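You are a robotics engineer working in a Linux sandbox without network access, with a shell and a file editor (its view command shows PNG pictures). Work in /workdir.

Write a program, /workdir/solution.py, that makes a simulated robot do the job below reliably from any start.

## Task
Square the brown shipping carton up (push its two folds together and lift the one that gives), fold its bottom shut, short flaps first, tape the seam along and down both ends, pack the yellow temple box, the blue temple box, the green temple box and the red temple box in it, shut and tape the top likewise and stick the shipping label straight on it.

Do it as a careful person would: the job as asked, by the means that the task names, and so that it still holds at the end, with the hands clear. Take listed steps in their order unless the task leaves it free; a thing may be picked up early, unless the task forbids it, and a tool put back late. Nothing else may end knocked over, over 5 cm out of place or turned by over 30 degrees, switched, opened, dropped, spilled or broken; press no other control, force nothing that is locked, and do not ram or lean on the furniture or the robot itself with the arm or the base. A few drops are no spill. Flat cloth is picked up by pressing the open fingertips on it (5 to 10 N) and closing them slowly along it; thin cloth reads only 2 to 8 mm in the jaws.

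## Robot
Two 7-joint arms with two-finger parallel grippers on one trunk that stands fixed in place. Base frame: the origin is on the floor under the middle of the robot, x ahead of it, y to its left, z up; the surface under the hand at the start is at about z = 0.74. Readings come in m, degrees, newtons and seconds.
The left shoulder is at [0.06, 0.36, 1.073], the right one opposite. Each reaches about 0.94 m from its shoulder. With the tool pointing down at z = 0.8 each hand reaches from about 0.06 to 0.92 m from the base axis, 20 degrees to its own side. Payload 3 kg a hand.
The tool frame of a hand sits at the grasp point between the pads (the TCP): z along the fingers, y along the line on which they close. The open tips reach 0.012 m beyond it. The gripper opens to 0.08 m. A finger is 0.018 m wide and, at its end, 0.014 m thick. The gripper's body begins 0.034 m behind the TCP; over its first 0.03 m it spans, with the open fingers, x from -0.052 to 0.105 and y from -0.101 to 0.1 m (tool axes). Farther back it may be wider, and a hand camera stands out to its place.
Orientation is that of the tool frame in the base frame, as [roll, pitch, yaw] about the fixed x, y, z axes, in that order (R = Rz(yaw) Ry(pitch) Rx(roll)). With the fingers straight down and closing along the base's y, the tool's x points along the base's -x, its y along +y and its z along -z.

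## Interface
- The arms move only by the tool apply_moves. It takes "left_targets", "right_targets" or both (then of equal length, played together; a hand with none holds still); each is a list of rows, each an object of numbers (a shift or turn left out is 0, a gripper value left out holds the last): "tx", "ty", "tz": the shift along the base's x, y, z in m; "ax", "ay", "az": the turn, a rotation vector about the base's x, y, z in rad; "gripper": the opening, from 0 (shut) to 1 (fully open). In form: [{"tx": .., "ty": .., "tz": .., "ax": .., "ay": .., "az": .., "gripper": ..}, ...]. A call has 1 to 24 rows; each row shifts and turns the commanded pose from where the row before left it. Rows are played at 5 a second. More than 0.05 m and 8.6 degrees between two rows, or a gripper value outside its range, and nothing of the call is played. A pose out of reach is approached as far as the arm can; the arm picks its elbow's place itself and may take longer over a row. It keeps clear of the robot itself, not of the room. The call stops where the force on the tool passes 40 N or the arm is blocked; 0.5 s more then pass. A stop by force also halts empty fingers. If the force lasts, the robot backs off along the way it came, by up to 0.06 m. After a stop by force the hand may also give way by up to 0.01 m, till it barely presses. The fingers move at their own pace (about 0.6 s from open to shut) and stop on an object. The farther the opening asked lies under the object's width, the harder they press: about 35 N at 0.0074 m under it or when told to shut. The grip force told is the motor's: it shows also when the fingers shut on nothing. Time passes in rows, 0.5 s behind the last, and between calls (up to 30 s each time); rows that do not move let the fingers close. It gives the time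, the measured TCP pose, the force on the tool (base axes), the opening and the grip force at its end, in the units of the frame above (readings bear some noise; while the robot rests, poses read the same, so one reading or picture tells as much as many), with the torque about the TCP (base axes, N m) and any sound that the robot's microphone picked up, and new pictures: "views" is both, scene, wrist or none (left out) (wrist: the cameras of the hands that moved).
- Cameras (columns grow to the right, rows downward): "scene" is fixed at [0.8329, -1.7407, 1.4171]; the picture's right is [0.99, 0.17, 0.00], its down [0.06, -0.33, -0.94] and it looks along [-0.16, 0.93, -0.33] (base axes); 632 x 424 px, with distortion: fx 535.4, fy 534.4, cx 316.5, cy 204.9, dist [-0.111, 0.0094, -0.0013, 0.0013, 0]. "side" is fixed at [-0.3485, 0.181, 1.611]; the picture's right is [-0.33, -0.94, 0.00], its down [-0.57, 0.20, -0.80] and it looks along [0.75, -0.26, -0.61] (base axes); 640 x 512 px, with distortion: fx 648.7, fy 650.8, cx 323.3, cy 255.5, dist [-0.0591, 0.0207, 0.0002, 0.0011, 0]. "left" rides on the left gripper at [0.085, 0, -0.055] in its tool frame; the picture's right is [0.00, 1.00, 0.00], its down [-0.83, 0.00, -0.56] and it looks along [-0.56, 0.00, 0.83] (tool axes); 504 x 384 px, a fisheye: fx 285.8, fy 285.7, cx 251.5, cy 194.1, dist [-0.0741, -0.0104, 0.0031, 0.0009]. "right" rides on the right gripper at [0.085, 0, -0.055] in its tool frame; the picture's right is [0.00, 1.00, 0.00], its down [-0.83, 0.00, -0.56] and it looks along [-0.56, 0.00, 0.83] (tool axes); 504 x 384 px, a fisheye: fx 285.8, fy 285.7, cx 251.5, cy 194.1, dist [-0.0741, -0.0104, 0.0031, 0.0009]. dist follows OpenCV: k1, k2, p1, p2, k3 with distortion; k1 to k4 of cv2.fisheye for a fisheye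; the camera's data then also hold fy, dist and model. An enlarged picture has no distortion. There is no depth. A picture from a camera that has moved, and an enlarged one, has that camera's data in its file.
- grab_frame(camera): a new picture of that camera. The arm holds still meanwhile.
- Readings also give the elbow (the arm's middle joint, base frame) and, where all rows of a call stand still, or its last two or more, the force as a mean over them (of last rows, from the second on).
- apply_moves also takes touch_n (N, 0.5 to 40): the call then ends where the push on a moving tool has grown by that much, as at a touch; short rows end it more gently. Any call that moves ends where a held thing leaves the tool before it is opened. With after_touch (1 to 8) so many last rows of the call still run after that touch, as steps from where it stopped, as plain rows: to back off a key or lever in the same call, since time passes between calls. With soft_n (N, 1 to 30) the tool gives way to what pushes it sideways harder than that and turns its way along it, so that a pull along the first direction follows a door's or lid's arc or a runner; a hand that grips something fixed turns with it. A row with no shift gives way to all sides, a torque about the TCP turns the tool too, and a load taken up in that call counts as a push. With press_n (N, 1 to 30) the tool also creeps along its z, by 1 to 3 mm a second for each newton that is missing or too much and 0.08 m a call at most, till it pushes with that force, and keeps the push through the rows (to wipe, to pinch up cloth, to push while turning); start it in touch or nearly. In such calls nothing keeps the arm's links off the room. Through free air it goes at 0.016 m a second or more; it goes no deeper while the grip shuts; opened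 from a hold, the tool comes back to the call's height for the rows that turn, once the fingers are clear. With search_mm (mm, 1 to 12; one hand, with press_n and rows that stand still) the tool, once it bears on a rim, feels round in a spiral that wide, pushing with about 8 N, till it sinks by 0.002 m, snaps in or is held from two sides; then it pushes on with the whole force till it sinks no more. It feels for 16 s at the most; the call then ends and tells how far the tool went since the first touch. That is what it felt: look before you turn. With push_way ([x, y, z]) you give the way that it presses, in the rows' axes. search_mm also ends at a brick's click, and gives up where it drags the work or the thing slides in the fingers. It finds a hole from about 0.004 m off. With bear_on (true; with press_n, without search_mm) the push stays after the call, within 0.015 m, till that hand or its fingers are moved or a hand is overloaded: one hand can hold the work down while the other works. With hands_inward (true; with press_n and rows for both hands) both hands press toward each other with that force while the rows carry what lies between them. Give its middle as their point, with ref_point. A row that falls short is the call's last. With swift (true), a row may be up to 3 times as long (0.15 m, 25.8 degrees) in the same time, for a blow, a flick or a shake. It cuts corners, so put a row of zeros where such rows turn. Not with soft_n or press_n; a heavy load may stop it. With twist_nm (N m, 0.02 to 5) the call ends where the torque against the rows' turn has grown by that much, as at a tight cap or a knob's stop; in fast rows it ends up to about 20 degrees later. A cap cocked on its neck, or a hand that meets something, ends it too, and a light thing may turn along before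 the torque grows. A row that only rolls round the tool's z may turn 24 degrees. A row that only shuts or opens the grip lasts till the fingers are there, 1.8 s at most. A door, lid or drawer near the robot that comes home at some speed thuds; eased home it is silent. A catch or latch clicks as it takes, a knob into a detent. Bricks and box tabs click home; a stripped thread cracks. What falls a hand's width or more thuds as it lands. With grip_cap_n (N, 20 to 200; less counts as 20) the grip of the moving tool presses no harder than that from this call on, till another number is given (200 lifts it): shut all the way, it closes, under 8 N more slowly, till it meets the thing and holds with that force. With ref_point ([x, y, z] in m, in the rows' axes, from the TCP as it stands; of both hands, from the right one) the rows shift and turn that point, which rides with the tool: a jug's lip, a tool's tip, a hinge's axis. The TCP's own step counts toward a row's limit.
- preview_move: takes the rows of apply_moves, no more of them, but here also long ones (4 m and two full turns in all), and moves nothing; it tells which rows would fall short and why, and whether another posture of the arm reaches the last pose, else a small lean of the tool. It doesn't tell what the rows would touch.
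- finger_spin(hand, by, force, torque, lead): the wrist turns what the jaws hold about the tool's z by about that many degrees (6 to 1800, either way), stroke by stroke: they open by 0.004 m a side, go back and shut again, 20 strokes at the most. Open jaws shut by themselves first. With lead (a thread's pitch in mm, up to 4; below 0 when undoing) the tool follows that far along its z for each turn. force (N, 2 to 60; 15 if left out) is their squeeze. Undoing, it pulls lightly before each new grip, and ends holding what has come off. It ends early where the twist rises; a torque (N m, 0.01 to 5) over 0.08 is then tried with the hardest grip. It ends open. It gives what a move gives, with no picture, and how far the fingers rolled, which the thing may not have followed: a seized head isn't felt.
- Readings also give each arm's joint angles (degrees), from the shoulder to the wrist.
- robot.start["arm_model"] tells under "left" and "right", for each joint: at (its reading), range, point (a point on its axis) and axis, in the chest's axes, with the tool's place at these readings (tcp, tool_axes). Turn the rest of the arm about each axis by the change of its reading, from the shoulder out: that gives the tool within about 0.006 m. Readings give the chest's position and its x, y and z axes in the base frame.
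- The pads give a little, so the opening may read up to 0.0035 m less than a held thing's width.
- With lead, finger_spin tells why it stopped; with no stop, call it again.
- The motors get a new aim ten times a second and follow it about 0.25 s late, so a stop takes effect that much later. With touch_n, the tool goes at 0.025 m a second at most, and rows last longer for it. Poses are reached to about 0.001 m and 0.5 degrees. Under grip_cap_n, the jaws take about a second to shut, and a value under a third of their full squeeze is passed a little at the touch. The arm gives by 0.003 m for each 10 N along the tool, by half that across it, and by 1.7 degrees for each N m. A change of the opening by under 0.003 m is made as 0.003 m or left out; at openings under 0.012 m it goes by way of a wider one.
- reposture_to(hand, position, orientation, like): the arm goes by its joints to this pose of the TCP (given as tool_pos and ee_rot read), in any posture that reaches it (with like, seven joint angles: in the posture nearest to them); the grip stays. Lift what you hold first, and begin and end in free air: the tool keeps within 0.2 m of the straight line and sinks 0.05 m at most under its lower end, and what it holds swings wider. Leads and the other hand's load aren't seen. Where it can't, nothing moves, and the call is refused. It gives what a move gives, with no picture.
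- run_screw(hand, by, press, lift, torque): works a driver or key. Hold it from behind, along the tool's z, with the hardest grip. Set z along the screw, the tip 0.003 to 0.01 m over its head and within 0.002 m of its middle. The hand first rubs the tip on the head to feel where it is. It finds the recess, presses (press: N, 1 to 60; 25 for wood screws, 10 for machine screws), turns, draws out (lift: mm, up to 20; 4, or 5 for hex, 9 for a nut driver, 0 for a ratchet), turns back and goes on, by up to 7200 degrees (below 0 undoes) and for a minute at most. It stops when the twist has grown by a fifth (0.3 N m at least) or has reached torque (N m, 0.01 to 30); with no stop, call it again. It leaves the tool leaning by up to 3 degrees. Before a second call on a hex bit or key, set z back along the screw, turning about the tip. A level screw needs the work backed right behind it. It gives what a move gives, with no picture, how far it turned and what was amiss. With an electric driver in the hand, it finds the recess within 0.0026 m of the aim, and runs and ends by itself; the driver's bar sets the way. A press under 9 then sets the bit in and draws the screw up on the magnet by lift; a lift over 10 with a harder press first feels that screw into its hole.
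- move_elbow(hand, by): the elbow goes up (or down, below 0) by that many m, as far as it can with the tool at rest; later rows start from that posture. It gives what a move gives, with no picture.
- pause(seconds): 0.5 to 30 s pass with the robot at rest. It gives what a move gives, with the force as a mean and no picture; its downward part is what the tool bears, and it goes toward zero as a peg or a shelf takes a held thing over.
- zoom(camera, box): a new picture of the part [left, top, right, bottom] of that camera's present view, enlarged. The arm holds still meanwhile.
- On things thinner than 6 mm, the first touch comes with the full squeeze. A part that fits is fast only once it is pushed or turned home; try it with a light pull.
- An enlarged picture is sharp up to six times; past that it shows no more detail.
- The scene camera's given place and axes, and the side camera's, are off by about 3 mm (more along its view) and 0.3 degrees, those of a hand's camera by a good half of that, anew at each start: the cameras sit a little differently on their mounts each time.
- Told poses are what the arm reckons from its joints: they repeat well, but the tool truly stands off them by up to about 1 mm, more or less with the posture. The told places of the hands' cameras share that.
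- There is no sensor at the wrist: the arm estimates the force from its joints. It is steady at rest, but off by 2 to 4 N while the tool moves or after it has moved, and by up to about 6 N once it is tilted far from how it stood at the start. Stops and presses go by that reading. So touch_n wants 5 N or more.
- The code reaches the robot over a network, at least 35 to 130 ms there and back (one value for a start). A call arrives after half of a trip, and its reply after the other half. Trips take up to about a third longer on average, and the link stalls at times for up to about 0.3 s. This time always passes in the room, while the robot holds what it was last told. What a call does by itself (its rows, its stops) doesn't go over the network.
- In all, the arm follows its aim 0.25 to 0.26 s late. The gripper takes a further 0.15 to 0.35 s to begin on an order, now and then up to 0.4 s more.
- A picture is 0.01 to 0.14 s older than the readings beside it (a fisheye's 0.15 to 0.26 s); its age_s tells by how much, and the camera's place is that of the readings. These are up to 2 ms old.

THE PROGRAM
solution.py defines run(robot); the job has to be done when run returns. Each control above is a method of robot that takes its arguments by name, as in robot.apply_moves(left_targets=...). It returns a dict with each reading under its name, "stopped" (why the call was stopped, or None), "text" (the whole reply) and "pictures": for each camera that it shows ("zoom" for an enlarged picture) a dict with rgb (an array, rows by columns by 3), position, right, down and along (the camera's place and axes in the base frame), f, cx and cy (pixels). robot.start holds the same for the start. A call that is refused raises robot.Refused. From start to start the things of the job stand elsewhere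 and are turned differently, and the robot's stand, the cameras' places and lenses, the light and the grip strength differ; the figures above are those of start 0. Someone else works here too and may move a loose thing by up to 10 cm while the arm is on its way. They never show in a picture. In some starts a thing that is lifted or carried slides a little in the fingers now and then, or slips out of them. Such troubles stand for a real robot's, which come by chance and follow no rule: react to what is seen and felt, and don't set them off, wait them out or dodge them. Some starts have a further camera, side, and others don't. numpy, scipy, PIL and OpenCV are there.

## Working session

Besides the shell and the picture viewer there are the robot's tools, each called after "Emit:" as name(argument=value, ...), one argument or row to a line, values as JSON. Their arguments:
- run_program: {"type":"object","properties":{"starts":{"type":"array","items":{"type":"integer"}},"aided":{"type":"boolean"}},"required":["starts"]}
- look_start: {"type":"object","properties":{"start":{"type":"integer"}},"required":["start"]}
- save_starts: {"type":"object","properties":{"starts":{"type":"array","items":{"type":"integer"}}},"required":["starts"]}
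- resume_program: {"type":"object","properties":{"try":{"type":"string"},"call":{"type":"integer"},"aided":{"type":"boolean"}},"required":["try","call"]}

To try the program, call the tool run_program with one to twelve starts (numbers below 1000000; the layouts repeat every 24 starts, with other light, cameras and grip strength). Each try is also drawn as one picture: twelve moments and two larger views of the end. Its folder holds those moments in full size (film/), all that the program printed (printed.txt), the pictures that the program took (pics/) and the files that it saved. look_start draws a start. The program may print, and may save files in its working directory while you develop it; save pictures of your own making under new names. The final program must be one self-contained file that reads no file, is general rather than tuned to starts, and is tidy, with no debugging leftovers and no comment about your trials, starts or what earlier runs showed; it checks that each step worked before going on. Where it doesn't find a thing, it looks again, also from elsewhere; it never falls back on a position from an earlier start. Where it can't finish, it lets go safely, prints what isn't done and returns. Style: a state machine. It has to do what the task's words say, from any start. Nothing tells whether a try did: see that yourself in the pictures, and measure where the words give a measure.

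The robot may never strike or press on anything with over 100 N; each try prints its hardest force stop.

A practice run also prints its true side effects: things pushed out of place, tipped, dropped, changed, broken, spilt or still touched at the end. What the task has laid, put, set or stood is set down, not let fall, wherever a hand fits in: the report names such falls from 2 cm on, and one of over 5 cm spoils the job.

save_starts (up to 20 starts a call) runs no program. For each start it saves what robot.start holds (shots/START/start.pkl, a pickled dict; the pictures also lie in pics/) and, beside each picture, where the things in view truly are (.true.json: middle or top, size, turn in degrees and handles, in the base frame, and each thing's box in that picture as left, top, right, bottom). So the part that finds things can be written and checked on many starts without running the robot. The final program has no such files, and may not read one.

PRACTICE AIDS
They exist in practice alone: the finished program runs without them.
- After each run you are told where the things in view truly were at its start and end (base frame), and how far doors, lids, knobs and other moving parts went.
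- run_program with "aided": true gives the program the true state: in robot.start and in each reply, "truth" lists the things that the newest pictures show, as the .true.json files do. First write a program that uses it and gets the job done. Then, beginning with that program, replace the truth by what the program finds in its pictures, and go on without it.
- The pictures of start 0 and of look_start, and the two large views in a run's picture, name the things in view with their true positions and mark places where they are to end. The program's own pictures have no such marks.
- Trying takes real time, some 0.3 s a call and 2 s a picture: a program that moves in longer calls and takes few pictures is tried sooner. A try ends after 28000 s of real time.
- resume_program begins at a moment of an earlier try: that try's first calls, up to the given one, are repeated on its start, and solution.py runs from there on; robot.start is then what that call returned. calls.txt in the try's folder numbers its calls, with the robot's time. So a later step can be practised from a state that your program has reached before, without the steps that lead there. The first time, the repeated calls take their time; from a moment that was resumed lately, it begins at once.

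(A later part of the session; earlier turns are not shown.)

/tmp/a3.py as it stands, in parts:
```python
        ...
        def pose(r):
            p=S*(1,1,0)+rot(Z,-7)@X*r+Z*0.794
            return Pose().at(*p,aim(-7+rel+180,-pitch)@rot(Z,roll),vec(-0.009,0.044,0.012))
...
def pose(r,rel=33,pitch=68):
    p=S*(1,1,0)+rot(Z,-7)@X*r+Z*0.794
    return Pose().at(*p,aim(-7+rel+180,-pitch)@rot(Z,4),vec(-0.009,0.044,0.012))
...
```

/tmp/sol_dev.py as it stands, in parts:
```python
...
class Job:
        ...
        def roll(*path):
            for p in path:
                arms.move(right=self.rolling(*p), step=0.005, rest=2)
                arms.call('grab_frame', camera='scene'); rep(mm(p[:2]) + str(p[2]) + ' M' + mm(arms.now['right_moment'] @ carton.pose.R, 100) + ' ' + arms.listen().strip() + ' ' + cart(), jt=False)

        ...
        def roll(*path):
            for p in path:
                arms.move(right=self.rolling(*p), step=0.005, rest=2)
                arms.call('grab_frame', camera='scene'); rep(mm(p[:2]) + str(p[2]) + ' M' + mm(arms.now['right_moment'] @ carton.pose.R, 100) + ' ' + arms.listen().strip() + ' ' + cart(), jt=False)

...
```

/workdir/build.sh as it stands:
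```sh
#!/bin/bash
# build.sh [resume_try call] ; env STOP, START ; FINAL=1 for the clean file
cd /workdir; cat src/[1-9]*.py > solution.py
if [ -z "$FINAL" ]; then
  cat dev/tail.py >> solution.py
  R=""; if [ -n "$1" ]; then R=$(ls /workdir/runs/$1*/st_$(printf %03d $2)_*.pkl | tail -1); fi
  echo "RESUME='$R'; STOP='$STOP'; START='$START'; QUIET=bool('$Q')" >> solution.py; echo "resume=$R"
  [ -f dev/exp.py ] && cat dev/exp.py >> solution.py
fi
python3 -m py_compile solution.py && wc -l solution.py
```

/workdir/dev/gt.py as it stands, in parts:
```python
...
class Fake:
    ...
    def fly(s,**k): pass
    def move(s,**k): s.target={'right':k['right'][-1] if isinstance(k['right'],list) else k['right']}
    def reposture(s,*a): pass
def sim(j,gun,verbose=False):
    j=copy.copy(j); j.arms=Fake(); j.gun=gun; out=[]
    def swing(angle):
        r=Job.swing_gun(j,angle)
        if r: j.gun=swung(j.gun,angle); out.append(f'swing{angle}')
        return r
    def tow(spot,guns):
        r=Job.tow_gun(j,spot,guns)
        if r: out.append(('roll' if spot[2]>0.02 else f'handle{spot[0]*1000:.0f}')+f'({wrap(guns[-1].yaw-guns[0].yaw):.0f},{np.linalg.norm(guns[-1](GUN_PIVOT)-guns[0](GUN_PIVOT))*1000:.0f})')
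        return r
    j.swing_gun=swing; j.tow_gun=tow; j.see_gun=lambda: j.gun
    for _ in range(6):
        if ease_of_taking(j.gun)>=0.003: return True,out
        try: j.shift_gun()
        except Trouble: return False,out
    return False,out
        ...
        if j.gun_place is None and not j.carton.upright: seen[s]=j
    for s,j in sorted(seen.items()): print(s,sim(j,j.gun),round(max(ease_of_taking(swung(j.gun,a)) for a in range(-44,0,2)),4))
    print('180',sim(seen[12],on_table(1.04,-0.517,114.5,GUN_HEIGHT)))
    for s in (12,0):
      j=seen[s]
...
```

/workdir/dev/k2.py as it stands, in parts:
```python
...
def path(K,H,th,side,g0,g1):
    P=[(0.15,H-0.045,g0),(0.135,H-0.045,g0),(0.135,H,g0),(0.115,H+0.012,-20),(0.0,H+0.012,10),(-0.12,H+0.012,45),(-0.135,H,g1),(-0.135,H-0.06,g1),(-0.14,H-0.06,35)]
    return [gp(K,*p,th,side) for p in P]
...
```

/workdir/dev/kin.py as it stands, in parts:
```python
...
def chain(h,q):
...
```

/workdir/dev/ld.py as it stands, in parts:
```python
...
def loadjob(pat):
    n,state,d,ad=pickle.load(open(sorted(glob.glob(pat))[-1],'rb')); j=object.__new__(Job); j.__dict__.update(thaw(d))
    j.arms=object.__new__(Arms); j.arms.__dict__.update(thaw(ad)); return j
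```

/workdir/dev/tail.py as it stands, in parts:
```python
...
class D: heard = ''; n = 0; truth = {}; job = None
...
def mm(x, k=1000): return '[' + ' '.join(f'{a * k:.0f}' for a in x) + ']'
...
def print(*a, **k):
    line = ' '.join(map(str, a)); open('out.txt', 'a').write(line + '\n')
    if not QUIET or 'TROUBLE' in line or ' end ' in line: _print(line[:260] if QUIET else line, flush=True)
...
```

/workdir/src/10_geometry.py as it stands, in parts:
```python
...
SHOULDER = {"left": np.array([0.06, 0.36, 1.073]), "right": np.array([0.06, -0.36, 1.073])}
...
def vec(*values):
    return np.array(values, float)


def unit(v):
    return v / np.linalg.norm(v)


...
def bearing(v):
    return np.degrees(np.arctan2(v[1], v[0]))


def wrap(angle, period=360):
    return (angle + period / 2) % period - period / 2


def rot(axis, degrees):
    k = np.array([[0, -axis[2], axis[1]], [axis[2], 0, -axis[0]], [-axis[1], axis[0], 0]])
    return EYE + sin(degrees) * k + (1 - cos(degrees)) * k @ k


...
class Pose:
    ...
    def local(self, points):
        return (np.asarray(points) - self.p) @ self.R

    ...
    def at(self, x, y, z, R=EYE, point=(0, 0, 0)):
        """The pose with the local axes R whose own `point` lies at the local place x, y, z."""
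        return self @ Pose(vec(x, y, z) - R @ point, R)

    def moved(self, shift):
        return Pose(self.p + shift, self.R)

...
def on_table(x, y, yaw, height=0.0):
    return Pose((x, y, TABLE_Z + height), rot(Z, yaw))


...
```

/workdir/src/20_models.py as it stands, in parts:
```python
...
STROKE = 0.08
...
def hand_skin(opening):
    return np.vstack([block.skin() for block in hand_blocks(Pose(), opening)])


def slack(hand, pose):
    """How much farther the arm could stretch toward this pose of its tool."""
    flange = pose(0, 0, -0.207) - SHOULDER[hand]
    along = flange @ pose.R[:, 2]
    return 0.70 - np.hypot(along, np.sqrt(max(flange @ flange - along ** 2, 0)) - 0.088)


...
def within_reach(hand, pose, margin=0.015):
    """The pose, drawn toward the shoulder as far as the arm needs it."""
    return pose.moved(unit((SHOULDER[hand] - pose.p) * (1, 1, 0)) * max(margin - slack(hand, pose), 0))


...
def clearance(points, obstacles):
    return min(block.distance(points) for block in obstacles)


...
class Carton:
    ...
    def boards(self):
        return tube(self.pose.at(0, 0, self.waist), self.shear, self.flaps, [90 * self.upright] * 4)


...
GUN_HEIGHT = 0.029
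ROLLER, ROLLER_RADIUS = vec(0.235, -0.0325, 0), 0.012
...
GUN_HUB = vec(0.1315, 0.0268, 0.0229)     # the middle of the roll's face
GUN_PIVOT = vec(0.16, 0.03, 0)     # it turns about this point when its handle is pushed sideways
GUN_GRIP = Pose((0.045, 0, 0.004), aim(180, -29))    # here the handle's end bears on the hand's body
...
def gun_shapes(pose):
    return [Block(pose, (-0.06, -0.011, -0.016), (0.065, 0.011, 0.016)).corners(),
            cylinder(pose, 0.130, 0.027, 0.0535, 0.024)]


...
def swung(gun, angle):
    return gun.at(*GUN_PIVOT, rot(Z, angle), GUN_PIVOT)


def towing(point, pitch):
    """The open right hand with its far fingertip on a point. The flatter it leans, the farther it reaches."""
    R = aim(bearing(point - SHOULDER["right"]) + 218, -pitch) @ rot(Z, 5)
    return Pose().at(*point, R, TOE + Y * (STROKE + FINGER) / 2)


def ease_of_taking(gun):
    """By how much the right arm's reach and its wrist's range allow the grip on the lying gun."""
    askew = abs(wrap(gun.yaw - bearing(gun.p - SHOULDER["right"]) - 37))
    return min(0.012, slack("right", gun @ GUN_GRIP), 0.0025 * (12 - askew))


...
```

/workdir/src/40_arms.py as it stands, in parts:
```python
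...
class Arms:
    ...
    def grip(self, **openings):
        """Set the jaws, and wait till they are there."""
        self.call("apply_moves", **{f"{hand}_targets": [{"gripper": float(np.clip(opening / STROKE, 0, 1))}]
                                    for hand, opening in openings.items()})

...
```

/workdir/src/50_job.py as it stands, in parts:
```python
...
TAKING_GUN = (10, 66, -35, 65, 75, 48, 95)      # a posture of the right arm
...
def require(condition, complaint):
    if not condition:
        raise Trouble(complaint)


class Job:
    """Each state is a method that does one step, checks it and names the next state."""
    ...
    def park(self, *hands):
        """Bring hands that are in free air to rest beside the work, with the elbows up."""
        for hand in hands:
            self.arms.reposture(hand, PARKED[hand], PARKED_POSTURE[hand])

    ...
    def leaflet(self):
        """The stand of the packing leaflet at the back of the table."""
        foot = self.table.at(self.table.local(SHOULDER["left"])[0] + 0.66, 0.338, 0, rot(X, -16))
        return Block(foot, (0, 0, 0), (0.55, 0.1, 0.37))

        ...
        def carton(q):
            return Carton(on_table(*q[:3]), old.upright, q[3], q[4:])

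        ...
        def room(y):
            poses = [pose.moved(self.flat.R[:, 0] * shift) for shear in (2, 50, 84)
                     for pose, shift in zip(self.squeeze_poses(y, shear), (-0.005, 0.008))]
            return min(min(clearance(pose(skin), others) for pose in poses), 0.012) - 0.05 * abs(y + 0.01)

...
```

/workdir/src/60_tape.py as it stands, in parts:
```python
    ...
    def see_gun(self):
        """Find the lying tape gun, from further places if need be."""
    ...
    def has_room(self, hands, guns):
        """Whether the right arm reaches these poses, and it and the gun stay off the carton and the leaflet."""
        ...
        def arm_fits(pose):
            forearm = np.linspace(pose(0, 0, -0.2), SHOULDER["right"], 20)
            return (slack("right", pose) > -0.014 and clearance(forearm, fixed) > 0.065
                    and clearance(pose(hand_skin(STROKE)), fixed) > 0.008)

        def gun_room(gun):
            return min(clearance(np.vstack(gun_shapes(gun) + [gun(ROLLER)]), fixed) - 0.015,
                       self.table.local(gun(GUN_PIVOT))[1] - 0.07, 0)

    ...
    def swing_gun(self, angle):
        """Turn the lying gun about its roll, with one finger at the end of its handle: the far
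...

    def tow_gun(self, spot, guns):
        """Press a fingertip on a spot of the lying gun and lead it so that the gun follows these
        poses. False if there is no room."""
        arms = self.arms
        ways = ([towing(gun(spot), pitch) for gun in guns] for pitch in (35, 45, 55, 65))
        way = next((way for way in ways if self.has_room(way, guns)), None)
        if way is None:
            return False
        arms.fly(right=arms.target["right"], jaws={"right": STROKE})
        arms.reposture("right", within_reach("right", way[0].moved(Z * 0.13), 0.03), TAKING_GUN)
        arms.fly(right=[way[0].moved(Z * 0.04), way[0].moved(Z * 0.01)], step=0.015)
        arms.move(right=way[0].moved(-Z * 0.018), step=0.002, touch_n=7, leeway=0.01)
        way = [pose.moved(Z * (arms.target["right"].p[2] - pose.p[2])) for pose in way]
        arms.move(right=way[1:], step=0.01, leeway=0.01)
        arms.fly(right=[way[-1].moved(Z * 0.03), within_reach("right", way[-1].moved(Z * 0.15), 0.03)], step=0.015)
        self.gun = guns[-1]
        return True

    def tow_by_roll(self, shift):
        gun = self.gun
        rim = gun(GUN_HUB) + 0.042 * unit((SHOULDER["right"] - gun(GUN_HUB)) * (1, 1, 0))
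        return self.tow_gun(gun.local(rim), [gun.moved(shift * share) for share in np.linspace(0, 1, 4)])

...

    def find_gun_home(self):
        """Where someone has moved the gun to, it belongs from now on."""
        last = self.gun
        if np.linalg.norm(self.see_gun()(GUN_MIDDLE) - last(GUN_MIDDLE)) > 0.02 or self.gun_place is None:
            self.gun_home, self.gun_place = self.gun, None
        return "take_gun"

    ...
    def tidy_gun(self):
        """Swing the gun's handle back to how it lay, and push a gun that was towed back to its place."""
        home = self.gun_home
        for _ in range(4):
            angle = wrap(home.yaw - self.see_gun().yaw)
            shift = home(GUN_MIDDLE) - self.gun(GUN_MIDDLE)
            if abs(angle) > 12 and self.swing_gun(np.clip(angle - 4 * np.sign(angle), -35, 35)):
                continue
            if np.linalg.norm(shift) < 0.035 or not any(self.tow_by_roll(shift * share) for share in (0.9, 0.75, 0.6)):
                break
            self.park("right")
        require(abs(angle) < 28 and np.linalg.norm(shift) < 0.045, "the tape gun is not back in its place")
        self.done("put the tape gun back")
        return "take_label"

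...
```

```bash
cd /workdir; cat > /tmp/a4.py <<'E'
import sys; sys.path.insert(0,'/workdir/dev')
from gt import *
def hr(self,hands,guns):
    fixed=[*self.carton.boards(),self.leaflet()]
    o=[min(slack('right',p) for p in hands),min(clearance(np.linspace(p(0,0,-0.2),SHOULDER['right'],20),fixed) for p in hands),min(clearance(p(hand_skin(STROKE)),fixed) for p in hands)]
    c=[clearance(np.vstack(gun_shapes(g)+[g(ROLLER)]),fixed[:-1]) for g in guns]; l=[clearance(np.vstack(gun_shapes(g)+[g(ROLLER)]),fixed[-1:]) for g in guns]; e=[self.table.local(g(GUN_PIVOT))[1] for g in guns]
    r=HR(self,hands,guns); print('   ',r,'slack,fore,hand',np.round(np.array(o)*1000),'cart',round(c[0]*1000),round(min(c)*1000),'leaf',round(l[0]*1000),round(min(l)*1000),'edge',round(min(e)*1000)); return r
HR=Job.has_room; Job.has_room=hr
j=loadjob('runs/075_start6/st_*_find_gun_home.pkl'); print(sim(j,j.gun))
j=loadjob('runs/080_start36/st_0*_find_gun_home.pkl'); print(sim(j,on_table(1.04,-0.517,114.5,GUN_HEIGHT)))
E
python3 /tmp/a4.py
```

```text
    False slack,fore,hand [-41. 127.  43.] cart 191 142 leaf 71 62 edge 180
    False slack,fore,hand [-28. 135.  44.] cart 191 142 leaf 71 62 edge 180
    False slack,fore,hand [-20. 147.  45.] cart 191 142 leaf 71 62 edge 180
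    False slack,fore,hand [-15. 160.  45.] cart 191 142 leaf 71 62 edge 180
    False slack,fore,hand [-50. 115.  42.] cart 191 142 leaf 71 62 edge 180
    False slack,fore,hand [-37. 124.  42.] cart 191 142 leaf 71 62 edge 180
    False slack,fore,hand [-28. 133.  42.] cart 191 142 leaf 71 62 edge 180
    False slack,fore,hand [-23. 145.  43.] cart 191 142 leaf 71 62 edge 180
    False slack,fore,hand [-60. 106.  43.] cart 191 142 leaf 71 62 edge 180
    False slack,fore,hand [-47. 110.  42.] cart 191 142 leaf 71 62 edge 180
    False slack,fore,hand [-38. 119.  43.] cart 191 142 leaf 71 62 edge 180
    False slack,fore,hand [-33. 131.  43.] cart 191 142 leaf 71 62 edge 180
    False slack,fore,hand [-45.  77.  13.] cart 191 140 leaf 71 71 edge 190
    False slack,fore,hand [-32.  67.  12.] cart 191 140 leaf 71 71 edge 190
    False slack,fore,hand [-23.  65.  12.] cart 191 140 leaf 71 71 edge 190
    False slack,fore,hand [-18.  72.  11.] cart 191 140 leaf 71 71 edge 190
    False slack,fore,hand [-45.  77.  -2.] cart 191 123 leaf 71 71 edge 135
    False slack,fore,hand [-32.  67.  -2.] cart 191 123 leaf 71 71 edge 135
    False slack,fore,hand [-23.  65.  -2.] cart 191 123 leaf 71 71 edge 135
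    False slack,fore,hand [-18.  72.  -2.] cart 191 123 leaf 71 71 edge 135
(False, [])
    False slack,fore,hand [-136.  138.   35.] cart 181 143 leaf 11 -1 edge 250
    False slack,fore,hand [-123.  145.   35.] cart 181 143 leaf 11 -1 edge 250
    False slack,fore,hand [-113.  148.   35.] cart 181 143 leaf 11 -1 edge 250
    False slack,fore,hand [-108.  151.   36.] cart 181 143 leaf 11 -1 edge 250
    False slack,fore,hand [-121.  127.   39.] cart 181 143 leaf 11 -1 edge 250
    False slack,fore,hand [-107.  134.   37.] cart 181 143 leaf 11 -1 edge 250
    False slack,fore,hand [-98. 137.  37.] cart 181 143 leaf 11 -1 edge 250
    False slack,fore,hand [-93. 141.  37.] cart 181 143 leaf 11 -1 edge 250
    False slack,fore,hand [-104.  116.   44.] cart 181 143 leaf 11 -1 edge 250
    False slack,fore,hand [-91. 124.  42.] cart 181 143 leaf 11 -1 edge 250
    False slack,fore,hand [-82. 124.  41.] cart 181 143 leaf 11 -1 edge 250
    False slack,fore,hand [-77. 127.  41.] cart 181 143 leaf 11 -1 edge 250
    True slack,fore,hand [24. 83. 17.] cart 181 135 leaf 11 11 edge 178
    False slack,fore,hand [-68. 162.  20.] cart 135 109 leaf 80 68 edge 178
    False slack,fore,hand [-55. 166.  21.] cart 135 109 leaf 80 68 edge 178
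    False slack,fore,hand [-46. 171.  23.] cart 135 109 leaf 80 68 edge 178
    False slack,fore,hand [-41. 176.  29.] cart 135 109 leaf 80 68 edge 178
    False slack,fore,hand [-52. 150.  18.] cart 135 109 leaf 80 68 edge 178
    False slack,fore,hand [-38. 154.  19.] cart 135 109 leaf 80 68 edge 178
    False slack,fore,hand [-30. 160.  20.] cart 135 109 leaf 80 68 edge 178
    False slack,fore,hand [-25. 166.  21.] cart 135 109 leaf 80 68 edge 178
    False slack,fore,hand [-34. 137.  17.] cart 135 109 leaf 80 68 edge 178
    False slack,fore,hand [-21. 142.  18.] cart 135 109 leaf 80 68 edge 178
    True slack,fore,hand [-13. 146.  18.] cart 135 109 leaf 80 68 edge 178
(True, ['roll(0,81)', 'handle5(-89,0)'])
```

```bash
cd /workdir; python3 - <<'E'
p='src/60_tape.py'; s=open(p).read()
a=s.index('    def tow_gun(self, spot, guns):'); b=s.index('    def find_gun_home(self):')
new='''    def way_of_towing(self, spot, guns):
        """The hand's poses with a fingertip on a spot of the gun in these poses; None if there is no room."""
        ways = ([towing(gun(spot), pitch) for gun in guns] for pitch in (35, 45, 55, 67))
        return next((way for way in ways if self.has_room(way, guns)), None)

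    def way_by_handle(self, gun):
        """A way that turns the gun's handle toward the robot and, once it points there, draws it into reach."""
        turn = wrap(bearing(gun(GUN_PIVOT) - SHOULDER["right"]) + 29 - gun.yaw)
        for most, x in itertools.product((90, 50), (-0.052, -0.025, 0.005)):
            guns = [swung(gun, angle) for angle in np.linspace(0, np.clip(turn, -most, most), 7)]
            if abs(turn) < most:
                guns.append(guns[-1].at(1.3 * min(slack("right", guns[-1] @ GUN_GRIP) - 0.015, 0), 0, 0))
            if way := self.way_of_towing(vec(x, 0, 0.016), guns):
                return way
        return None

    def way_by_roll(self, shift):
        """A way that shifts the gun by the near rim of its roll."""
        hub = self.gun(GUN_HUB)
        rim = self.gun.local(hub + 0.042 * unit((SHOULDER["right"] - hub) * (1, 1, 0)))
        return self.way_of_towing(rim, [self.gun.moved(shift * share) for share in np.linspace(0, 1, 4)])

    def tow_gun(self, way):
        """Press the fingertip on the lying gun and lead it along a way."""
        arms = self.arms
        arms.grip(right=STROKE)
        arms.reposture("right", within_reach("right", way[0].moved(Z * 0.13), 0.03), TAKING_GUN)
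        arms.fly(right=[way[0].moved(Z * 0.04), way[0].moved(Z * 0.008)], step=0.015)
        arms.move(right=way[0].moved(-Z * 0.018), step=0.002, touch_n=7, leeway=0.01)
        way = [pose.moved(Z * (arms.target["right"].p[2] - pose.p[2])) for pose in way]
        arms.move(right=way[1:], step=0.01, leeway=0.01)
        arms.fly(right=[way[-1].moved(Z * 0.035), within_reach("right", way[-1].moved(Z * 0.15), 0.03)], step=0.015)

    def shift_gun(self):
        """Swing the gun's handle into reach. A gun that lies too far off or too askew for that is
        towed: by its handle, else by its roll to where the handle can be got at."""
        gun = self.gun
        angle = max((side * angle for angle in range(6, 46, 2) for side in (-1, 1)),
                    key=lambda angle: ease_of_taking(swung(gun, angle)))
        if ease_of_taking(swung(gun, angle)) > 0.003 and self.swing_gun(angle):
            self.see_gun()
            return "take_gun"
        shifts = [rot(Z, course) @ X * length for length in (0.04, 0.08, 0.12, 0.16, 0.2) for course in range(0, 360, 20)]
        ways = itertools.chain([self.way_by_handle(gun)],
                               (self.way_by_roll(shift) for shift in shifts if self.way_by_handle(gun.moved(shift))))
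        way = next(filter(None, ways), None)
        require(way, "the tape gun is out of reach")
        self.tow_gun(way)
        return "look_again_for_gun"

'''
s=s[:a]+new+s[b:]
s=s.replace('slack("right", pose) > -0.014 and clearance(forearm','slack("right", pose) > -0.017 and clearance(forearm')
s=s.replace('''            if np.linalg.norm(shift) < 0.035 or not any(self.tow_by_roll(shift * share) for share in (0.9, 0.75, 0.6)):
                break
            self.park("right")
''','''            way = next(filter(None, (self.way_by_roll(shift * share) for share in (0.9, 0.75, 0.6))), None)
            if np.linalg.norm(shift) < 0.035 or way is None:
                break
            self.tow_gun(way)
            self.park("right")
''')
s=s.replace('''            return min(clearance(np.vstack(gun_shapes(gun) + [gun(ROLLER)]), fixed) - 0.015,
                       self.table.local(gun(GUN_PIVOT))[1] - 0.07, 0)''','''            points = np.vstack(gun_shapes(gun) + [gun(ROLLER)])
            return min(clearance(points, fixed[:-1]) - 0.015, clearance(points, fixed[-1:]) + 0.02,
                       self.table.local(gun(GUN_PIVOT))[1] - 0.07, 0)''')
open(p,'w').write(s)
p='dev/gt.py'; s=open(p).read()
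a=s.index('    def tow(spot,guns):'); b=s.index('    for _ in range(6)')
s=s[:a]+'''    memo={}
    def wot(spot,guns):
        w=Job.way_of_towing(j,spot,guns)
        if w: memo[id(w)]=(w,spot,guns)
        return w
    def tow(way):
        _,spot,guns=memo[id(way)]; j.gun=guns[-1]
        out.append(('roll' if spot[2]>0.02 else f'handle{spot[0]*1000:.0f}')+f'({wrap(guns[-1].yaw-guns[0].yaw):.0f},{np.linalg.norm(guns[-1](GUN_PIVOT)-guns[0](GUN_PIVOT))*1000:.0f})')
    j.swing_gun=swing; j.tow_gun=tow; j.way_of_towing=wot; j.see_gun=lambda: j.gun
'''+s[b:]
s=s.replace("for s in (12,0):","for s in (12,):").replace("for s,j in sorted(seen.items()): print(s,sim(j,j.gun),","for s,j in sorted(seen.items()): s in (6,8) and print(s,sim(j,j.gun),")
open(p,'w').write(s)
E
time python3 dev/gt.py
```

```text
6 (True, ['handle-52(-31,90)']) -0.029
8 (True, ['swing-34']) 0.012
180 (True, ['roll(0,80)', 'handle5(-89,0)'])
12 0.22 -0.02 r0.69 v0.09  X X X X 1 1 0 1 1 . X X
12 0.22 0.05 r0.75 v0.16  . X X X X 1 0 1 1 1 X X
12 0.22 0.13 r0.81 v0.24  . . . X X . 0 . . 2 X .
12 0.22 0.2 r0.87 v0.31  . . . . . . . . . . . .
12 0.3 -0.02 r0.75 v0.08  X X . X 1 1 0 1 1 2 2 2
12 0.3 0.05 r0.80 v0.15  X X X X X X 0 1 1 1 2 2
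12 0.3 0.13 r0.86 v0.23  . . . X X X 0 1 1 X X X
12 0.3 0.2 r0.91 v0.29  . . . . . . . . . . . .
12 0.38 -0.02 r0.80 v0.07  5 3 3 2 1 1 1 1 1 2 3 3
12 0.38 0.05 r0.85 v0.13  X 3 3 2 2 1 0 1 1 2 X X
12 0.38 0.13 r0.91 v0.21  X . 3 2 2 1 1 1 2 3 X X
12 0.38 0.2 r0.96 v0.28  . . . 2 2 1 1 1 . . 3 3
12 0.46 -0.02 r0.87 v0.05  5 2 2 1 1 1 1 1 2 3 3 3
12 0.46 0.05 r0.91 v0.12  X 3 2 1 1 1 1 1 2 2 X X
12 0.46 0.13 r0.96 v0.20  X . 2 1 1 1 1 2 2 2 X X
12 0.46 0.2 r1.01 v0.27  X X . 1 1 1 1 X X X X X
real	2m51.815s
user	2m51.790s
sys	0m0.096s
```

```bash
cd /workdir; cat >> dev/tail.py <<'E'
_tg = Job.tow_gun
def tg(s, way):
    n = D.n
    try: return _tg(s, way)
    finally: print(f"  {n}-{D.n} tow {len(way)} from{mm(way[0].p)} to{mm(way[-1].p)} slack{slack('right', way[0]) * 1000:.0f}")
Job.tow_gun = tg
E
Q=1 STOP=bring_gun ./build.sh
```

```text
resume=
2197 solution.py
```

Emit:
run_program(
  starts=[30],
  aided=true,
)

```text
start 30: the program ran to its end; ended at 408 s after 182 calls; force stops 0; side effects: pc black lead a was pushed out of place; ship carton back bottom is still touched; ship carton front bottom is still touched; ship gun is still touched; picture: runs/094_start30/film.png
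truly, at the start (base frame, m): yellow temple box middle [0.541, -0.151, 0.757], turned 47.0 degrees; brown shipping carton inside top [0.629, -0.294, 0.828], turned -45.0 degrees; blue temple box middle [0.46, -0.143, 0.757], turned -134.0 degrees; green temple box middle [0.645, -0.045, 0.757], turned 23.0 degrees; red temple box middle [0.536, 0.006, 0.757], turned 40.0 degrees; shipping label middle [0.689, 0.113, 0.815], turned -43.0 degrees; brown shipping carton left bottom flap middle [0.572, -0.3, 0.749], turned to 0.0 degrees (shut 90.0, open 0.0); brown shipping carton front bottom flap middle [0.594, -0.328, 0.742], turned to 0.0 degrees (shut 90.0, open 0.0); brown shipping carton left wall middle [0.637, -0.237, 0.749], turned to 2.0 degrees (shut 90.0, open 0.0); brown shipping carton left top flap middle [0.701, -0.174, 0.749], turned to 0.0 degrees (shut 90.0, open 0.0); label feeder middle [0.706, 0.133, 0.777], turned -43.0 degrees; brown shipping carton front top flap middle [0.728, -0.196, 0.742], turned to 0.0 degrees (shut 90.0, open 0.0); brown shipping carton back bottom flap middle [0.714, -0.449, 0.752], turned to 0.0 degrees (shut 90.0, open 0.0); brown shipping carton back wall middle [0.78, -0.383, 0.752], turned to 178.0 degrees (shut 90.0, open 0.0); brown shipping carton right bottom flap middle [0.741, -0.471, 0.745], turned to -0.0 degrees (shut 90.0, open 0.0); brown shipping carton right wall middle [0.805, -0.409, 0.745], turned to 2.0 degrees (shut 90.0, open 0.0)
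truly, at the end (base frame, m): brown shipping carton middle [0.606, -0.327, 0.876], turned -59.0 degrees; yellow temple box middle [0.54, -0.15, 0.757], turned 49.0 degrees; brown shipping carton inside top [0.68, -0.282, 0.921], turned -59.0 degrees; blue temple box middle [0.46, -0.143, 0.757], turned -134.0 degrees; green temple box middle [0.645, -0.045, 0.757], turned 23.0 degrees; red temple box middle [0.536, 0.006, 0.757], turned 40.0 degrees; shipping label middle [0.689, 0.113, 0.815], turned -43.0 degrees; brown shipping carton left bottom flap middle [0.639, -0.215, 0.923], turned to 90.0 degrees (shut 90.0, open 0.0); brown shipping carton left wall middle [0.618, -0.178, 0.876], turned to 89.3 degrees (shut 90.0, open 0.0); red tape gun middle [0.867, -0.596, 0.868], turned 20.0 degrees; brown shipping carton front bottom flap middle [0.643, -0.304, 0.927], turned to 90.3 degrees (shut 90.0, open 0.0); brown shipping carton back bottom flap middle [0.718, -0.261, 0.927], turned to 90.3 degrees (shut 90.0, open 0.0); brown shipping carton back wall middle [0.755, -0.238, 0.876], turned to 90.7 degrees (shut 90.0, open 0.0); brown shipping carton left top flap middle [0.617, -0.178, 0.786], turned to -0.7 degrees (shut 90.0, open 0.0); brown shipping carton right bottom flap middle [0.722, -0.35, 0.923], turned to 90.0 degrees (shut 90.0, open 0.0); brown shipping carton back top flap middle [0.752, -0.24, 0.783], turned to 4.7 degrees (shut 90.0, open 0.0)
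truly, parts that move: brown shipping carton left bottom flap turns from 90 (shut) to 0 (open) degrees: 0 at the start, -0.3 to 131.2 on the way, 90 at the end; brown shipping carton front bottom flap turns from 90 (shut) to 0 (open) degrees: 0 at the start, -1.5 to 90.3 on the way, 90.3 at the end; brown shipping carton left wall turns from 90 (shut) to 0 (open) degrees: 2 at the start, 2 to 132 on the way, 89.3 at the end; brown shipping carton left top flap turns from 90 (shut) to 0 (open) degrees: 0 at the start, -0.8 to 0 on the way, -0.7 at the end; brown shipping carton front top flap turns from 90 (shut) to 0 (open) degrees: 0 at the start, -0.6 to 4.1 on the way, -0.2 at the end; brown shipping carton back bottom flap turns from 90 (shut) to 0 (open) degrees: 0 at the start, -5.1 to 90.3 on the way, 90.3 at the end; brown shipping carton back wall turns from 90 (shut) to 0 (open) degrees: 178 at the start, 48 to 178 on the way, 90.7 at the end; brown shipping carton right bottom flap turns from 90 (shut) to 0 (open) degrees: -0 at the start, -0 to 130.1 on the way, 90 at the end
182 end bring_gun real=413 ['tape its bottom', 'pack the boxes', 'fold its top', 'tape its top', 'put the tape gun back', 'stick the label on straight'] {'take_gun': 3}
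```

```bash
cd /workdir; cat runs/094_start30/out.txt | cut -c1-230; grep -n "" runs/094_start30/log.txt | sed -n '150,182p' | cut -c1-200
```

```text
0 survey t=0 real=0
3 open_tube t=2 real=8
  6 lying d[2 0] sh2 s0.95 err[-2 0] 0.2 Lw2 
  18 lying d[-2 -0] sh21 s0.97 err[1 0] 0.4 Lw21 
18 stand_up t=36 real=38
  34 see d[1 -3] y-45.0 sh38 fl[-1 -1 -0 3] s0.80 err[3 -2] 0.0 Lw38 
34 square t=65 real=66
  48 see d[-1 2] y-59.5 sh88 fl[-1 0 1 2] s0.70 err[2 -1] 0.5 Lw88 
48 fold_short_flaps t=100 real=108
  60 see d[28 -1] y-58.3 sh89 fl[-1 67 1 2] s0.76 err[3 -1] 0.3 Lw90 Rb67 
  70 see d[-28 7] y-54.9 sh87 fl[-2 68 0 68] s0.75 err[2 -1] -0.1 Lb68 Lw88 Rb67 
70 fold_long_flaps t=154 real=154
  84 see d[2 1] y-51.9 sh88 fl[90 90 90 90] s0.69 err[1 -1] -1.1 Kb90 Kt5 Fb90 Lb90 Lw88 Rb90 
84 find_gun_home t=186 real=184
  86 gun y54 moved[-2 3 0] slack-149 s0.86 
86 take_gun t=190 real=189
86 shift_gun t=190 real=189
  86-92 tow 8 from[921 -605 802] to[753 -565 802] slack-16
92 look_again_for_gun t=208 real=206
  95 see d[0 -3] y-52.3 sh88 fl[90 90 90 90] s0.64 err[1 -0] -0.7 Kb86 Kt3 Fb87 Lb90 Lw88 Rb90 
95 recover_folding t=214 real=215
  101 see d[-1 -1] y-53.2 sh88 fl[55 89 52 88] s0.86 err[1 1] 0.2 Kb53 Fb53 Lb89 Lw88 Rb89 
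  101 see d[0 0] y-53.0 sh88 fl[54 89 52 88] s0.86 err[1 1] 0.0 Kb53 Fb53 Lb89 Lw88 Rb89 
101 fold_short_flaps t=226 real=229
103 fold_long_flaps t=237 real=233
  117 see d[1 3] y-51.3 sh88 fl[90 90 90 90] s0.66 err[0 -2] -0.7 Kb90 Kt4 Fb90 Lb90 Lw88 Rb90 
117 find_gun_home t=267 real=265
  119 gun y11 moved[-90 -51 0] slack-1 s0.85 
119 take_gun t=271 real=270
119 shift_gun t=271 real=270
  119-125 tow 8 from[773 -569 802] to[746 -605 802] slack114
125 look_again_for_gun t=286 real=286
  128 see d[0 0] y-51.0 sh88 fl[90 90 90 90] s0.66 err[0 -3] -1.0 Kb90 Kt4 Fb90 Lb90 Lw88 Rb90 
128 recover_folding t=292 real=295
  134 see d[1 -5] y-52.0 sh88 fl[52 94 55 91] s0.89 err[1 1] 0.0 Kb53 Fb53 Lb89 Lw88 Rb89 
  134 see d[-0 -0] y-51.9 sh88 fl[53 94 55 90] s0.89 err[1 1] -0.1 Kb53 Fb53 Lb89 Lw88 Rb89 
134 fold_short_flaps t=304 real=312
136 bring_back t=316 real=318
  139 see d[0 0] y-51.8 sh88 fl[53 94 55 90] s0.90 err[1 0] -0.2 Kb53 Fb53 Lb89 Lw88 Rb89 
  151 carried gap-6 skew-2.1 N11.7 F[-1 -86 23] lag-0 n151
  158 see d[0 -1] y-59.8 sh89 fl[53 94 55 90] s0.89 err[2 0] -0.2 Kb52 Fb52 Lb88 Lw90 Rb88 
158 fold_short_flaps t=353 real=352
160 fold_long_flaps t=361 real=357
  174 see d[1 3] y-58.5 sh89 fl[90 90 90 90] s0.71 err[1 -1] -0.5 Kb90 Kt5 Fb90 Lb90 Lw89 Rb90 
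174 find_gun_home t=391 real=389
  176 gun y19 moved[-38 -18 0] slack16 s0.86 
176 take_gun t=396 real=396
  182 inhand d[2 0 0] piv-0.0 s0.50 w21.8 grip39 err h[-0 0 0] c[-1 -1 -0]
182 end bring_gun real=413 ['tape its bottom', 'pack the boxes', 'fold its top', 'tape its top', 'put the tape gun back', 'stick the label on straight'] {'take_gun': 3}
150:150 apply_moves t=340.8 l[599 -176 865] F[-9 10 2] w79.9 q[57 46 -8 90 98 6 85] r[774 -390 863] F[5 -13 -3] w0.0 q[-35 67 33 63 26 80 -165]    | Kb53 Fb53 Lb88 Lw89 Rb88  cart[-1 -1] -1.2
151:151 apply_moves t=342.1 l[611 -162 874] F[-6 8 1] w79.9 q[55 44 -10 93 94 14 82] r[754 -399 873] F[3 -13 -4] w0.0 q[-41 58 35 80 32 69 -167]    | Kb52 Fb52 Lb88 Lw90 Rb88  cart[-18 -1] -9.2
152:152 apply_moves t=343.2 l[610 -163 865] F[-5 8 4] w79.9 q[54 45 -9 92 95 14 80] r[754 -400 863] F[2 -14 -1] w0.0 q[-41 59 34 79 31 69 -167]    | Kb52 Fb52 Lb88 Lw90 Rb88  cart[-17 -2] -9.2
153:153 apply_moves t=345.0 l[598 -146 868] F[1 -5 2] w79.9 q[54 41 -8 96 99 14 74] r[766 -414 866] F[-4 -1 0] w0.0 q[-40 61 34 73 30 73 -166]    | Kb52 Fb52 Lb88 Lw90 Rb88  cart[-16 -3] -8.2
154:154 apply_moves t=346.7 l[583 -125 1033] F[1 -3 0] w79.9 q[59 20 -15 109 68 17 104] r[779 -434 1031] F[-5 -1 0] w0.0 q[-42 52 37 66 31 84 -154]    | Kb52 Fb52 Lb88 Lw90 Rb88  cart[-16 -3] -8.2
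155:155 apply_moves t=352.1 l[517 -123 1218] F[-1 -2 0] w79.9 q[57 4 -11 100 0 51 2] r[606 -332 1240] F[-2 1 -0] w0.0 q[-38 -6 38 101 7 81 -37]    | Kb52 Fb52 Lb88 Lw90 Rb88  cart[0 -1] -0.3
156:156 apply_moves t=352.8 l[516 -123 1219] F[-1 -2 0] w79.9 q[57 4 -11 100 0 51 2] r[606 -332 1240] F[-3 0 -1] w0.0 q[-38 -7 37 101 7 80 -37]    | Kb52 Fb52 Lb88 Lw90 Rb88  cart[0 -1] -0.3
157:157 grab_frame t=None     | Kb52 Fb52 Lb88 Lw90 Rb88  cart[0 -1] -0.3
158:158 grab_frame t=None     | Kb52 Fb52 Lb88 Lw90 Rb88  cart[0 -1] -0.3
159:159 reposture_to t=358.8 l[300 260 1140] F[0 -2 -2] w79.9 q[23 -57 -0 154 0 82 -22]    | Kb52 Fb52 Lb88 Lw90 Rb88  cart[0 0] -0.2
160:160 reposture_to t=360.9 r[500 -500 1120] F[0 -0 -0] w0.0 q[-18 -17 0 130 0 67 -38]    | Kb52 Fb52 Lb88 Lw90 Rb88  cart[0 0] -0.2
161:161 apply_moves t=363.8 l[598 -27 1077] F[0 -3 1] w0.0 q[45 8 -8 120 60 19 -74] r[641 -303 1058] F[-0 0 2] w79.5 q[-6 3 11 118 3 51 -28]    | Kb52 Fb52 Lb88 Lw90 Rb88  cart[0 0] -0.2
162:162 apply_moves t=365.4 r[641 -303 974] F[-3 -0 1] w79.5 q[-6 10 11 124 2 39 -27]    | Kb52 Fb59 Lb88 Lw90 Rb88  cart[0 0] -0.2
163:163 apply_moves t=367.0 r[642 -302 942] F[-4 1 15] w79.9 q[-6 13 11 125 2 35 -27]    | Kb52 Fb90 Ft4 Lb90 Lw89 Rb90  cart[0 -4] -0.2
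164:164 apply_moves t=369.9 l[723 -132 999] F[-2 -2 0] w0.0 q[40 41 -2 82 80 19 -91]    | Kb52 Fb90 Ft4 Lb90 Lw89 Rb90  cart[0 -4] -0.2
165:165 apply_moves t=373.9 l[660 -168 943] F[-1 -2 8] w0.0 q[42 42 3 86 98 12 -109]    | Kb90 Fb90 Ft4 Lb90 Lw89 Rb90  cart[0 -4] -0.2
166:166 apply_moves t=375.4 r[640 -303 1058] F[-2 0 -1] w79.5 q[-6 3 11 119 4 51 -28]    | Kb90 Kt2 Fb53 Ft4 Lb90 Lw89 Rb90  cart[1 -4] -0.2
167:167 apply_moves t=377.8 r[618 -362 1030] F[-2 -0 1] w0.0 q[-8 4 8 120 -1 56 -30]    | Kb90 Kt2 Fb53 Ft4 Lb90 Lw89 Rb90  cart[1 -4] -0.2
168:168 apply_moves t=383.2 r[689 -321 953] F[1 1 4] w0.0 q[-5 22 9 108 -4 51 -24]    | Kb90 Kt2 Fb82 Lb90 Lw89 Rb90  cart[0 -4] -0.2
169:169 apply_moves t=384.5 r[696 -319 941] F[-5 -3 6] w0.0 q[-4 24 9 106 -4 50 -24]    | Kb90 Kt2 Fb90 Lb90 Lw89 Rb90  cart[2 1] 0.8
170:170 apply_moves t=386.7 l[626 -192 972] F[1 -4 1] w48.5 q[49 38 -2 91 78 10 -84]    | Kb90 Fb90 Lb90 Lw89 Rb90  cart[3 2] 0.8
171:171 apply_moves t=388.4 l[625 -192 943] F[-1 -2 16] w48.5 q[46 41 2 89 84 8 -93]    | Kb90 Fb90 Lb90 Lw89 Rb90  cart[3 2] 0.8
172:172 apply_moves t=389.4 r[696 -317 986] F[-2 0 2] w0.0 q[-4 20 9 104 -4 56 -24]    | Kb90 Kt4 Fb90 Lb90 Lw89 Rb90  cart[3 2] 0.8
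173:173 apply_moves t=391.3 r[615 -365 1134] F[-2 2 0] w0.0 q[-10 -9 7 125 16 49 -43]    | Kb90 Kt5 Fb90 Lb90 Lw89 Rb90  cart[3 2] 0.8
174:174 grab_frame t=None     | Kb90 Kt5 Fb90 Lb90 Lw89 Rb90  cart[3 2] 0.8
175:175 apply_moves t=396.4 r[791 -557 1021] F[-2 -1 2] w79.9 q[-14 30 -2 89 7 41 -15]    | Kb90 Kt5 Fb90 Lb90 Lw89 Rb90  cart[-0 0] -0.5
176:176 grab_frame t=None     | Kb90 Kt5 Fb90 Lb90 Lw89 Rb90  cart[-0 0] -0.5
177:177 reposture_to t=400.9 r[845 -619 863] F[-2 0 1] w79.9 q[4 66 -42 65 74 52 106]    | Kb90 Kt5 Fb90 Lb90 Lw89 Rb90  cart[1 -0] -0.5
178:178 grab_frame t=None     | Kb90 Kt5 Fb90 Lb90 Lw89 Rb90  cart[1 -0] -0.5
179:179 apply_moves t=403.9 r[849 -621 774] F[-2 2 -0] w50.0 q[-1 76 -37 55 76 48 104]    | Kb90 Kt5 Fb90 Lb90 Lw89 Rb90  cart[1 -0] -0.5
180:180 apply_moves t=405.9 r[848 -621 773] F[-4 2 4] w21.8 q[-1 76 -37 56 76 48 104]    | Kb90 Kt5 Fb90 Lb90 Lw89 Rb90  cart[1 -0] -0.5
181:181 apply_moves t=408.2 r[830 -628 873] F[-1 1 -5] w21.8 q[5 63 -42 69 74 52 102]    | Kb90 Kt5 Fb90 Lb90 Lw89 Rb90  cart[1 -0] -0.5
182:182 grab_frame t=None     | Kb90 Kt5 Fb90 Lb90 Lw89 Rb90  cart[1 -0] -0.5
```

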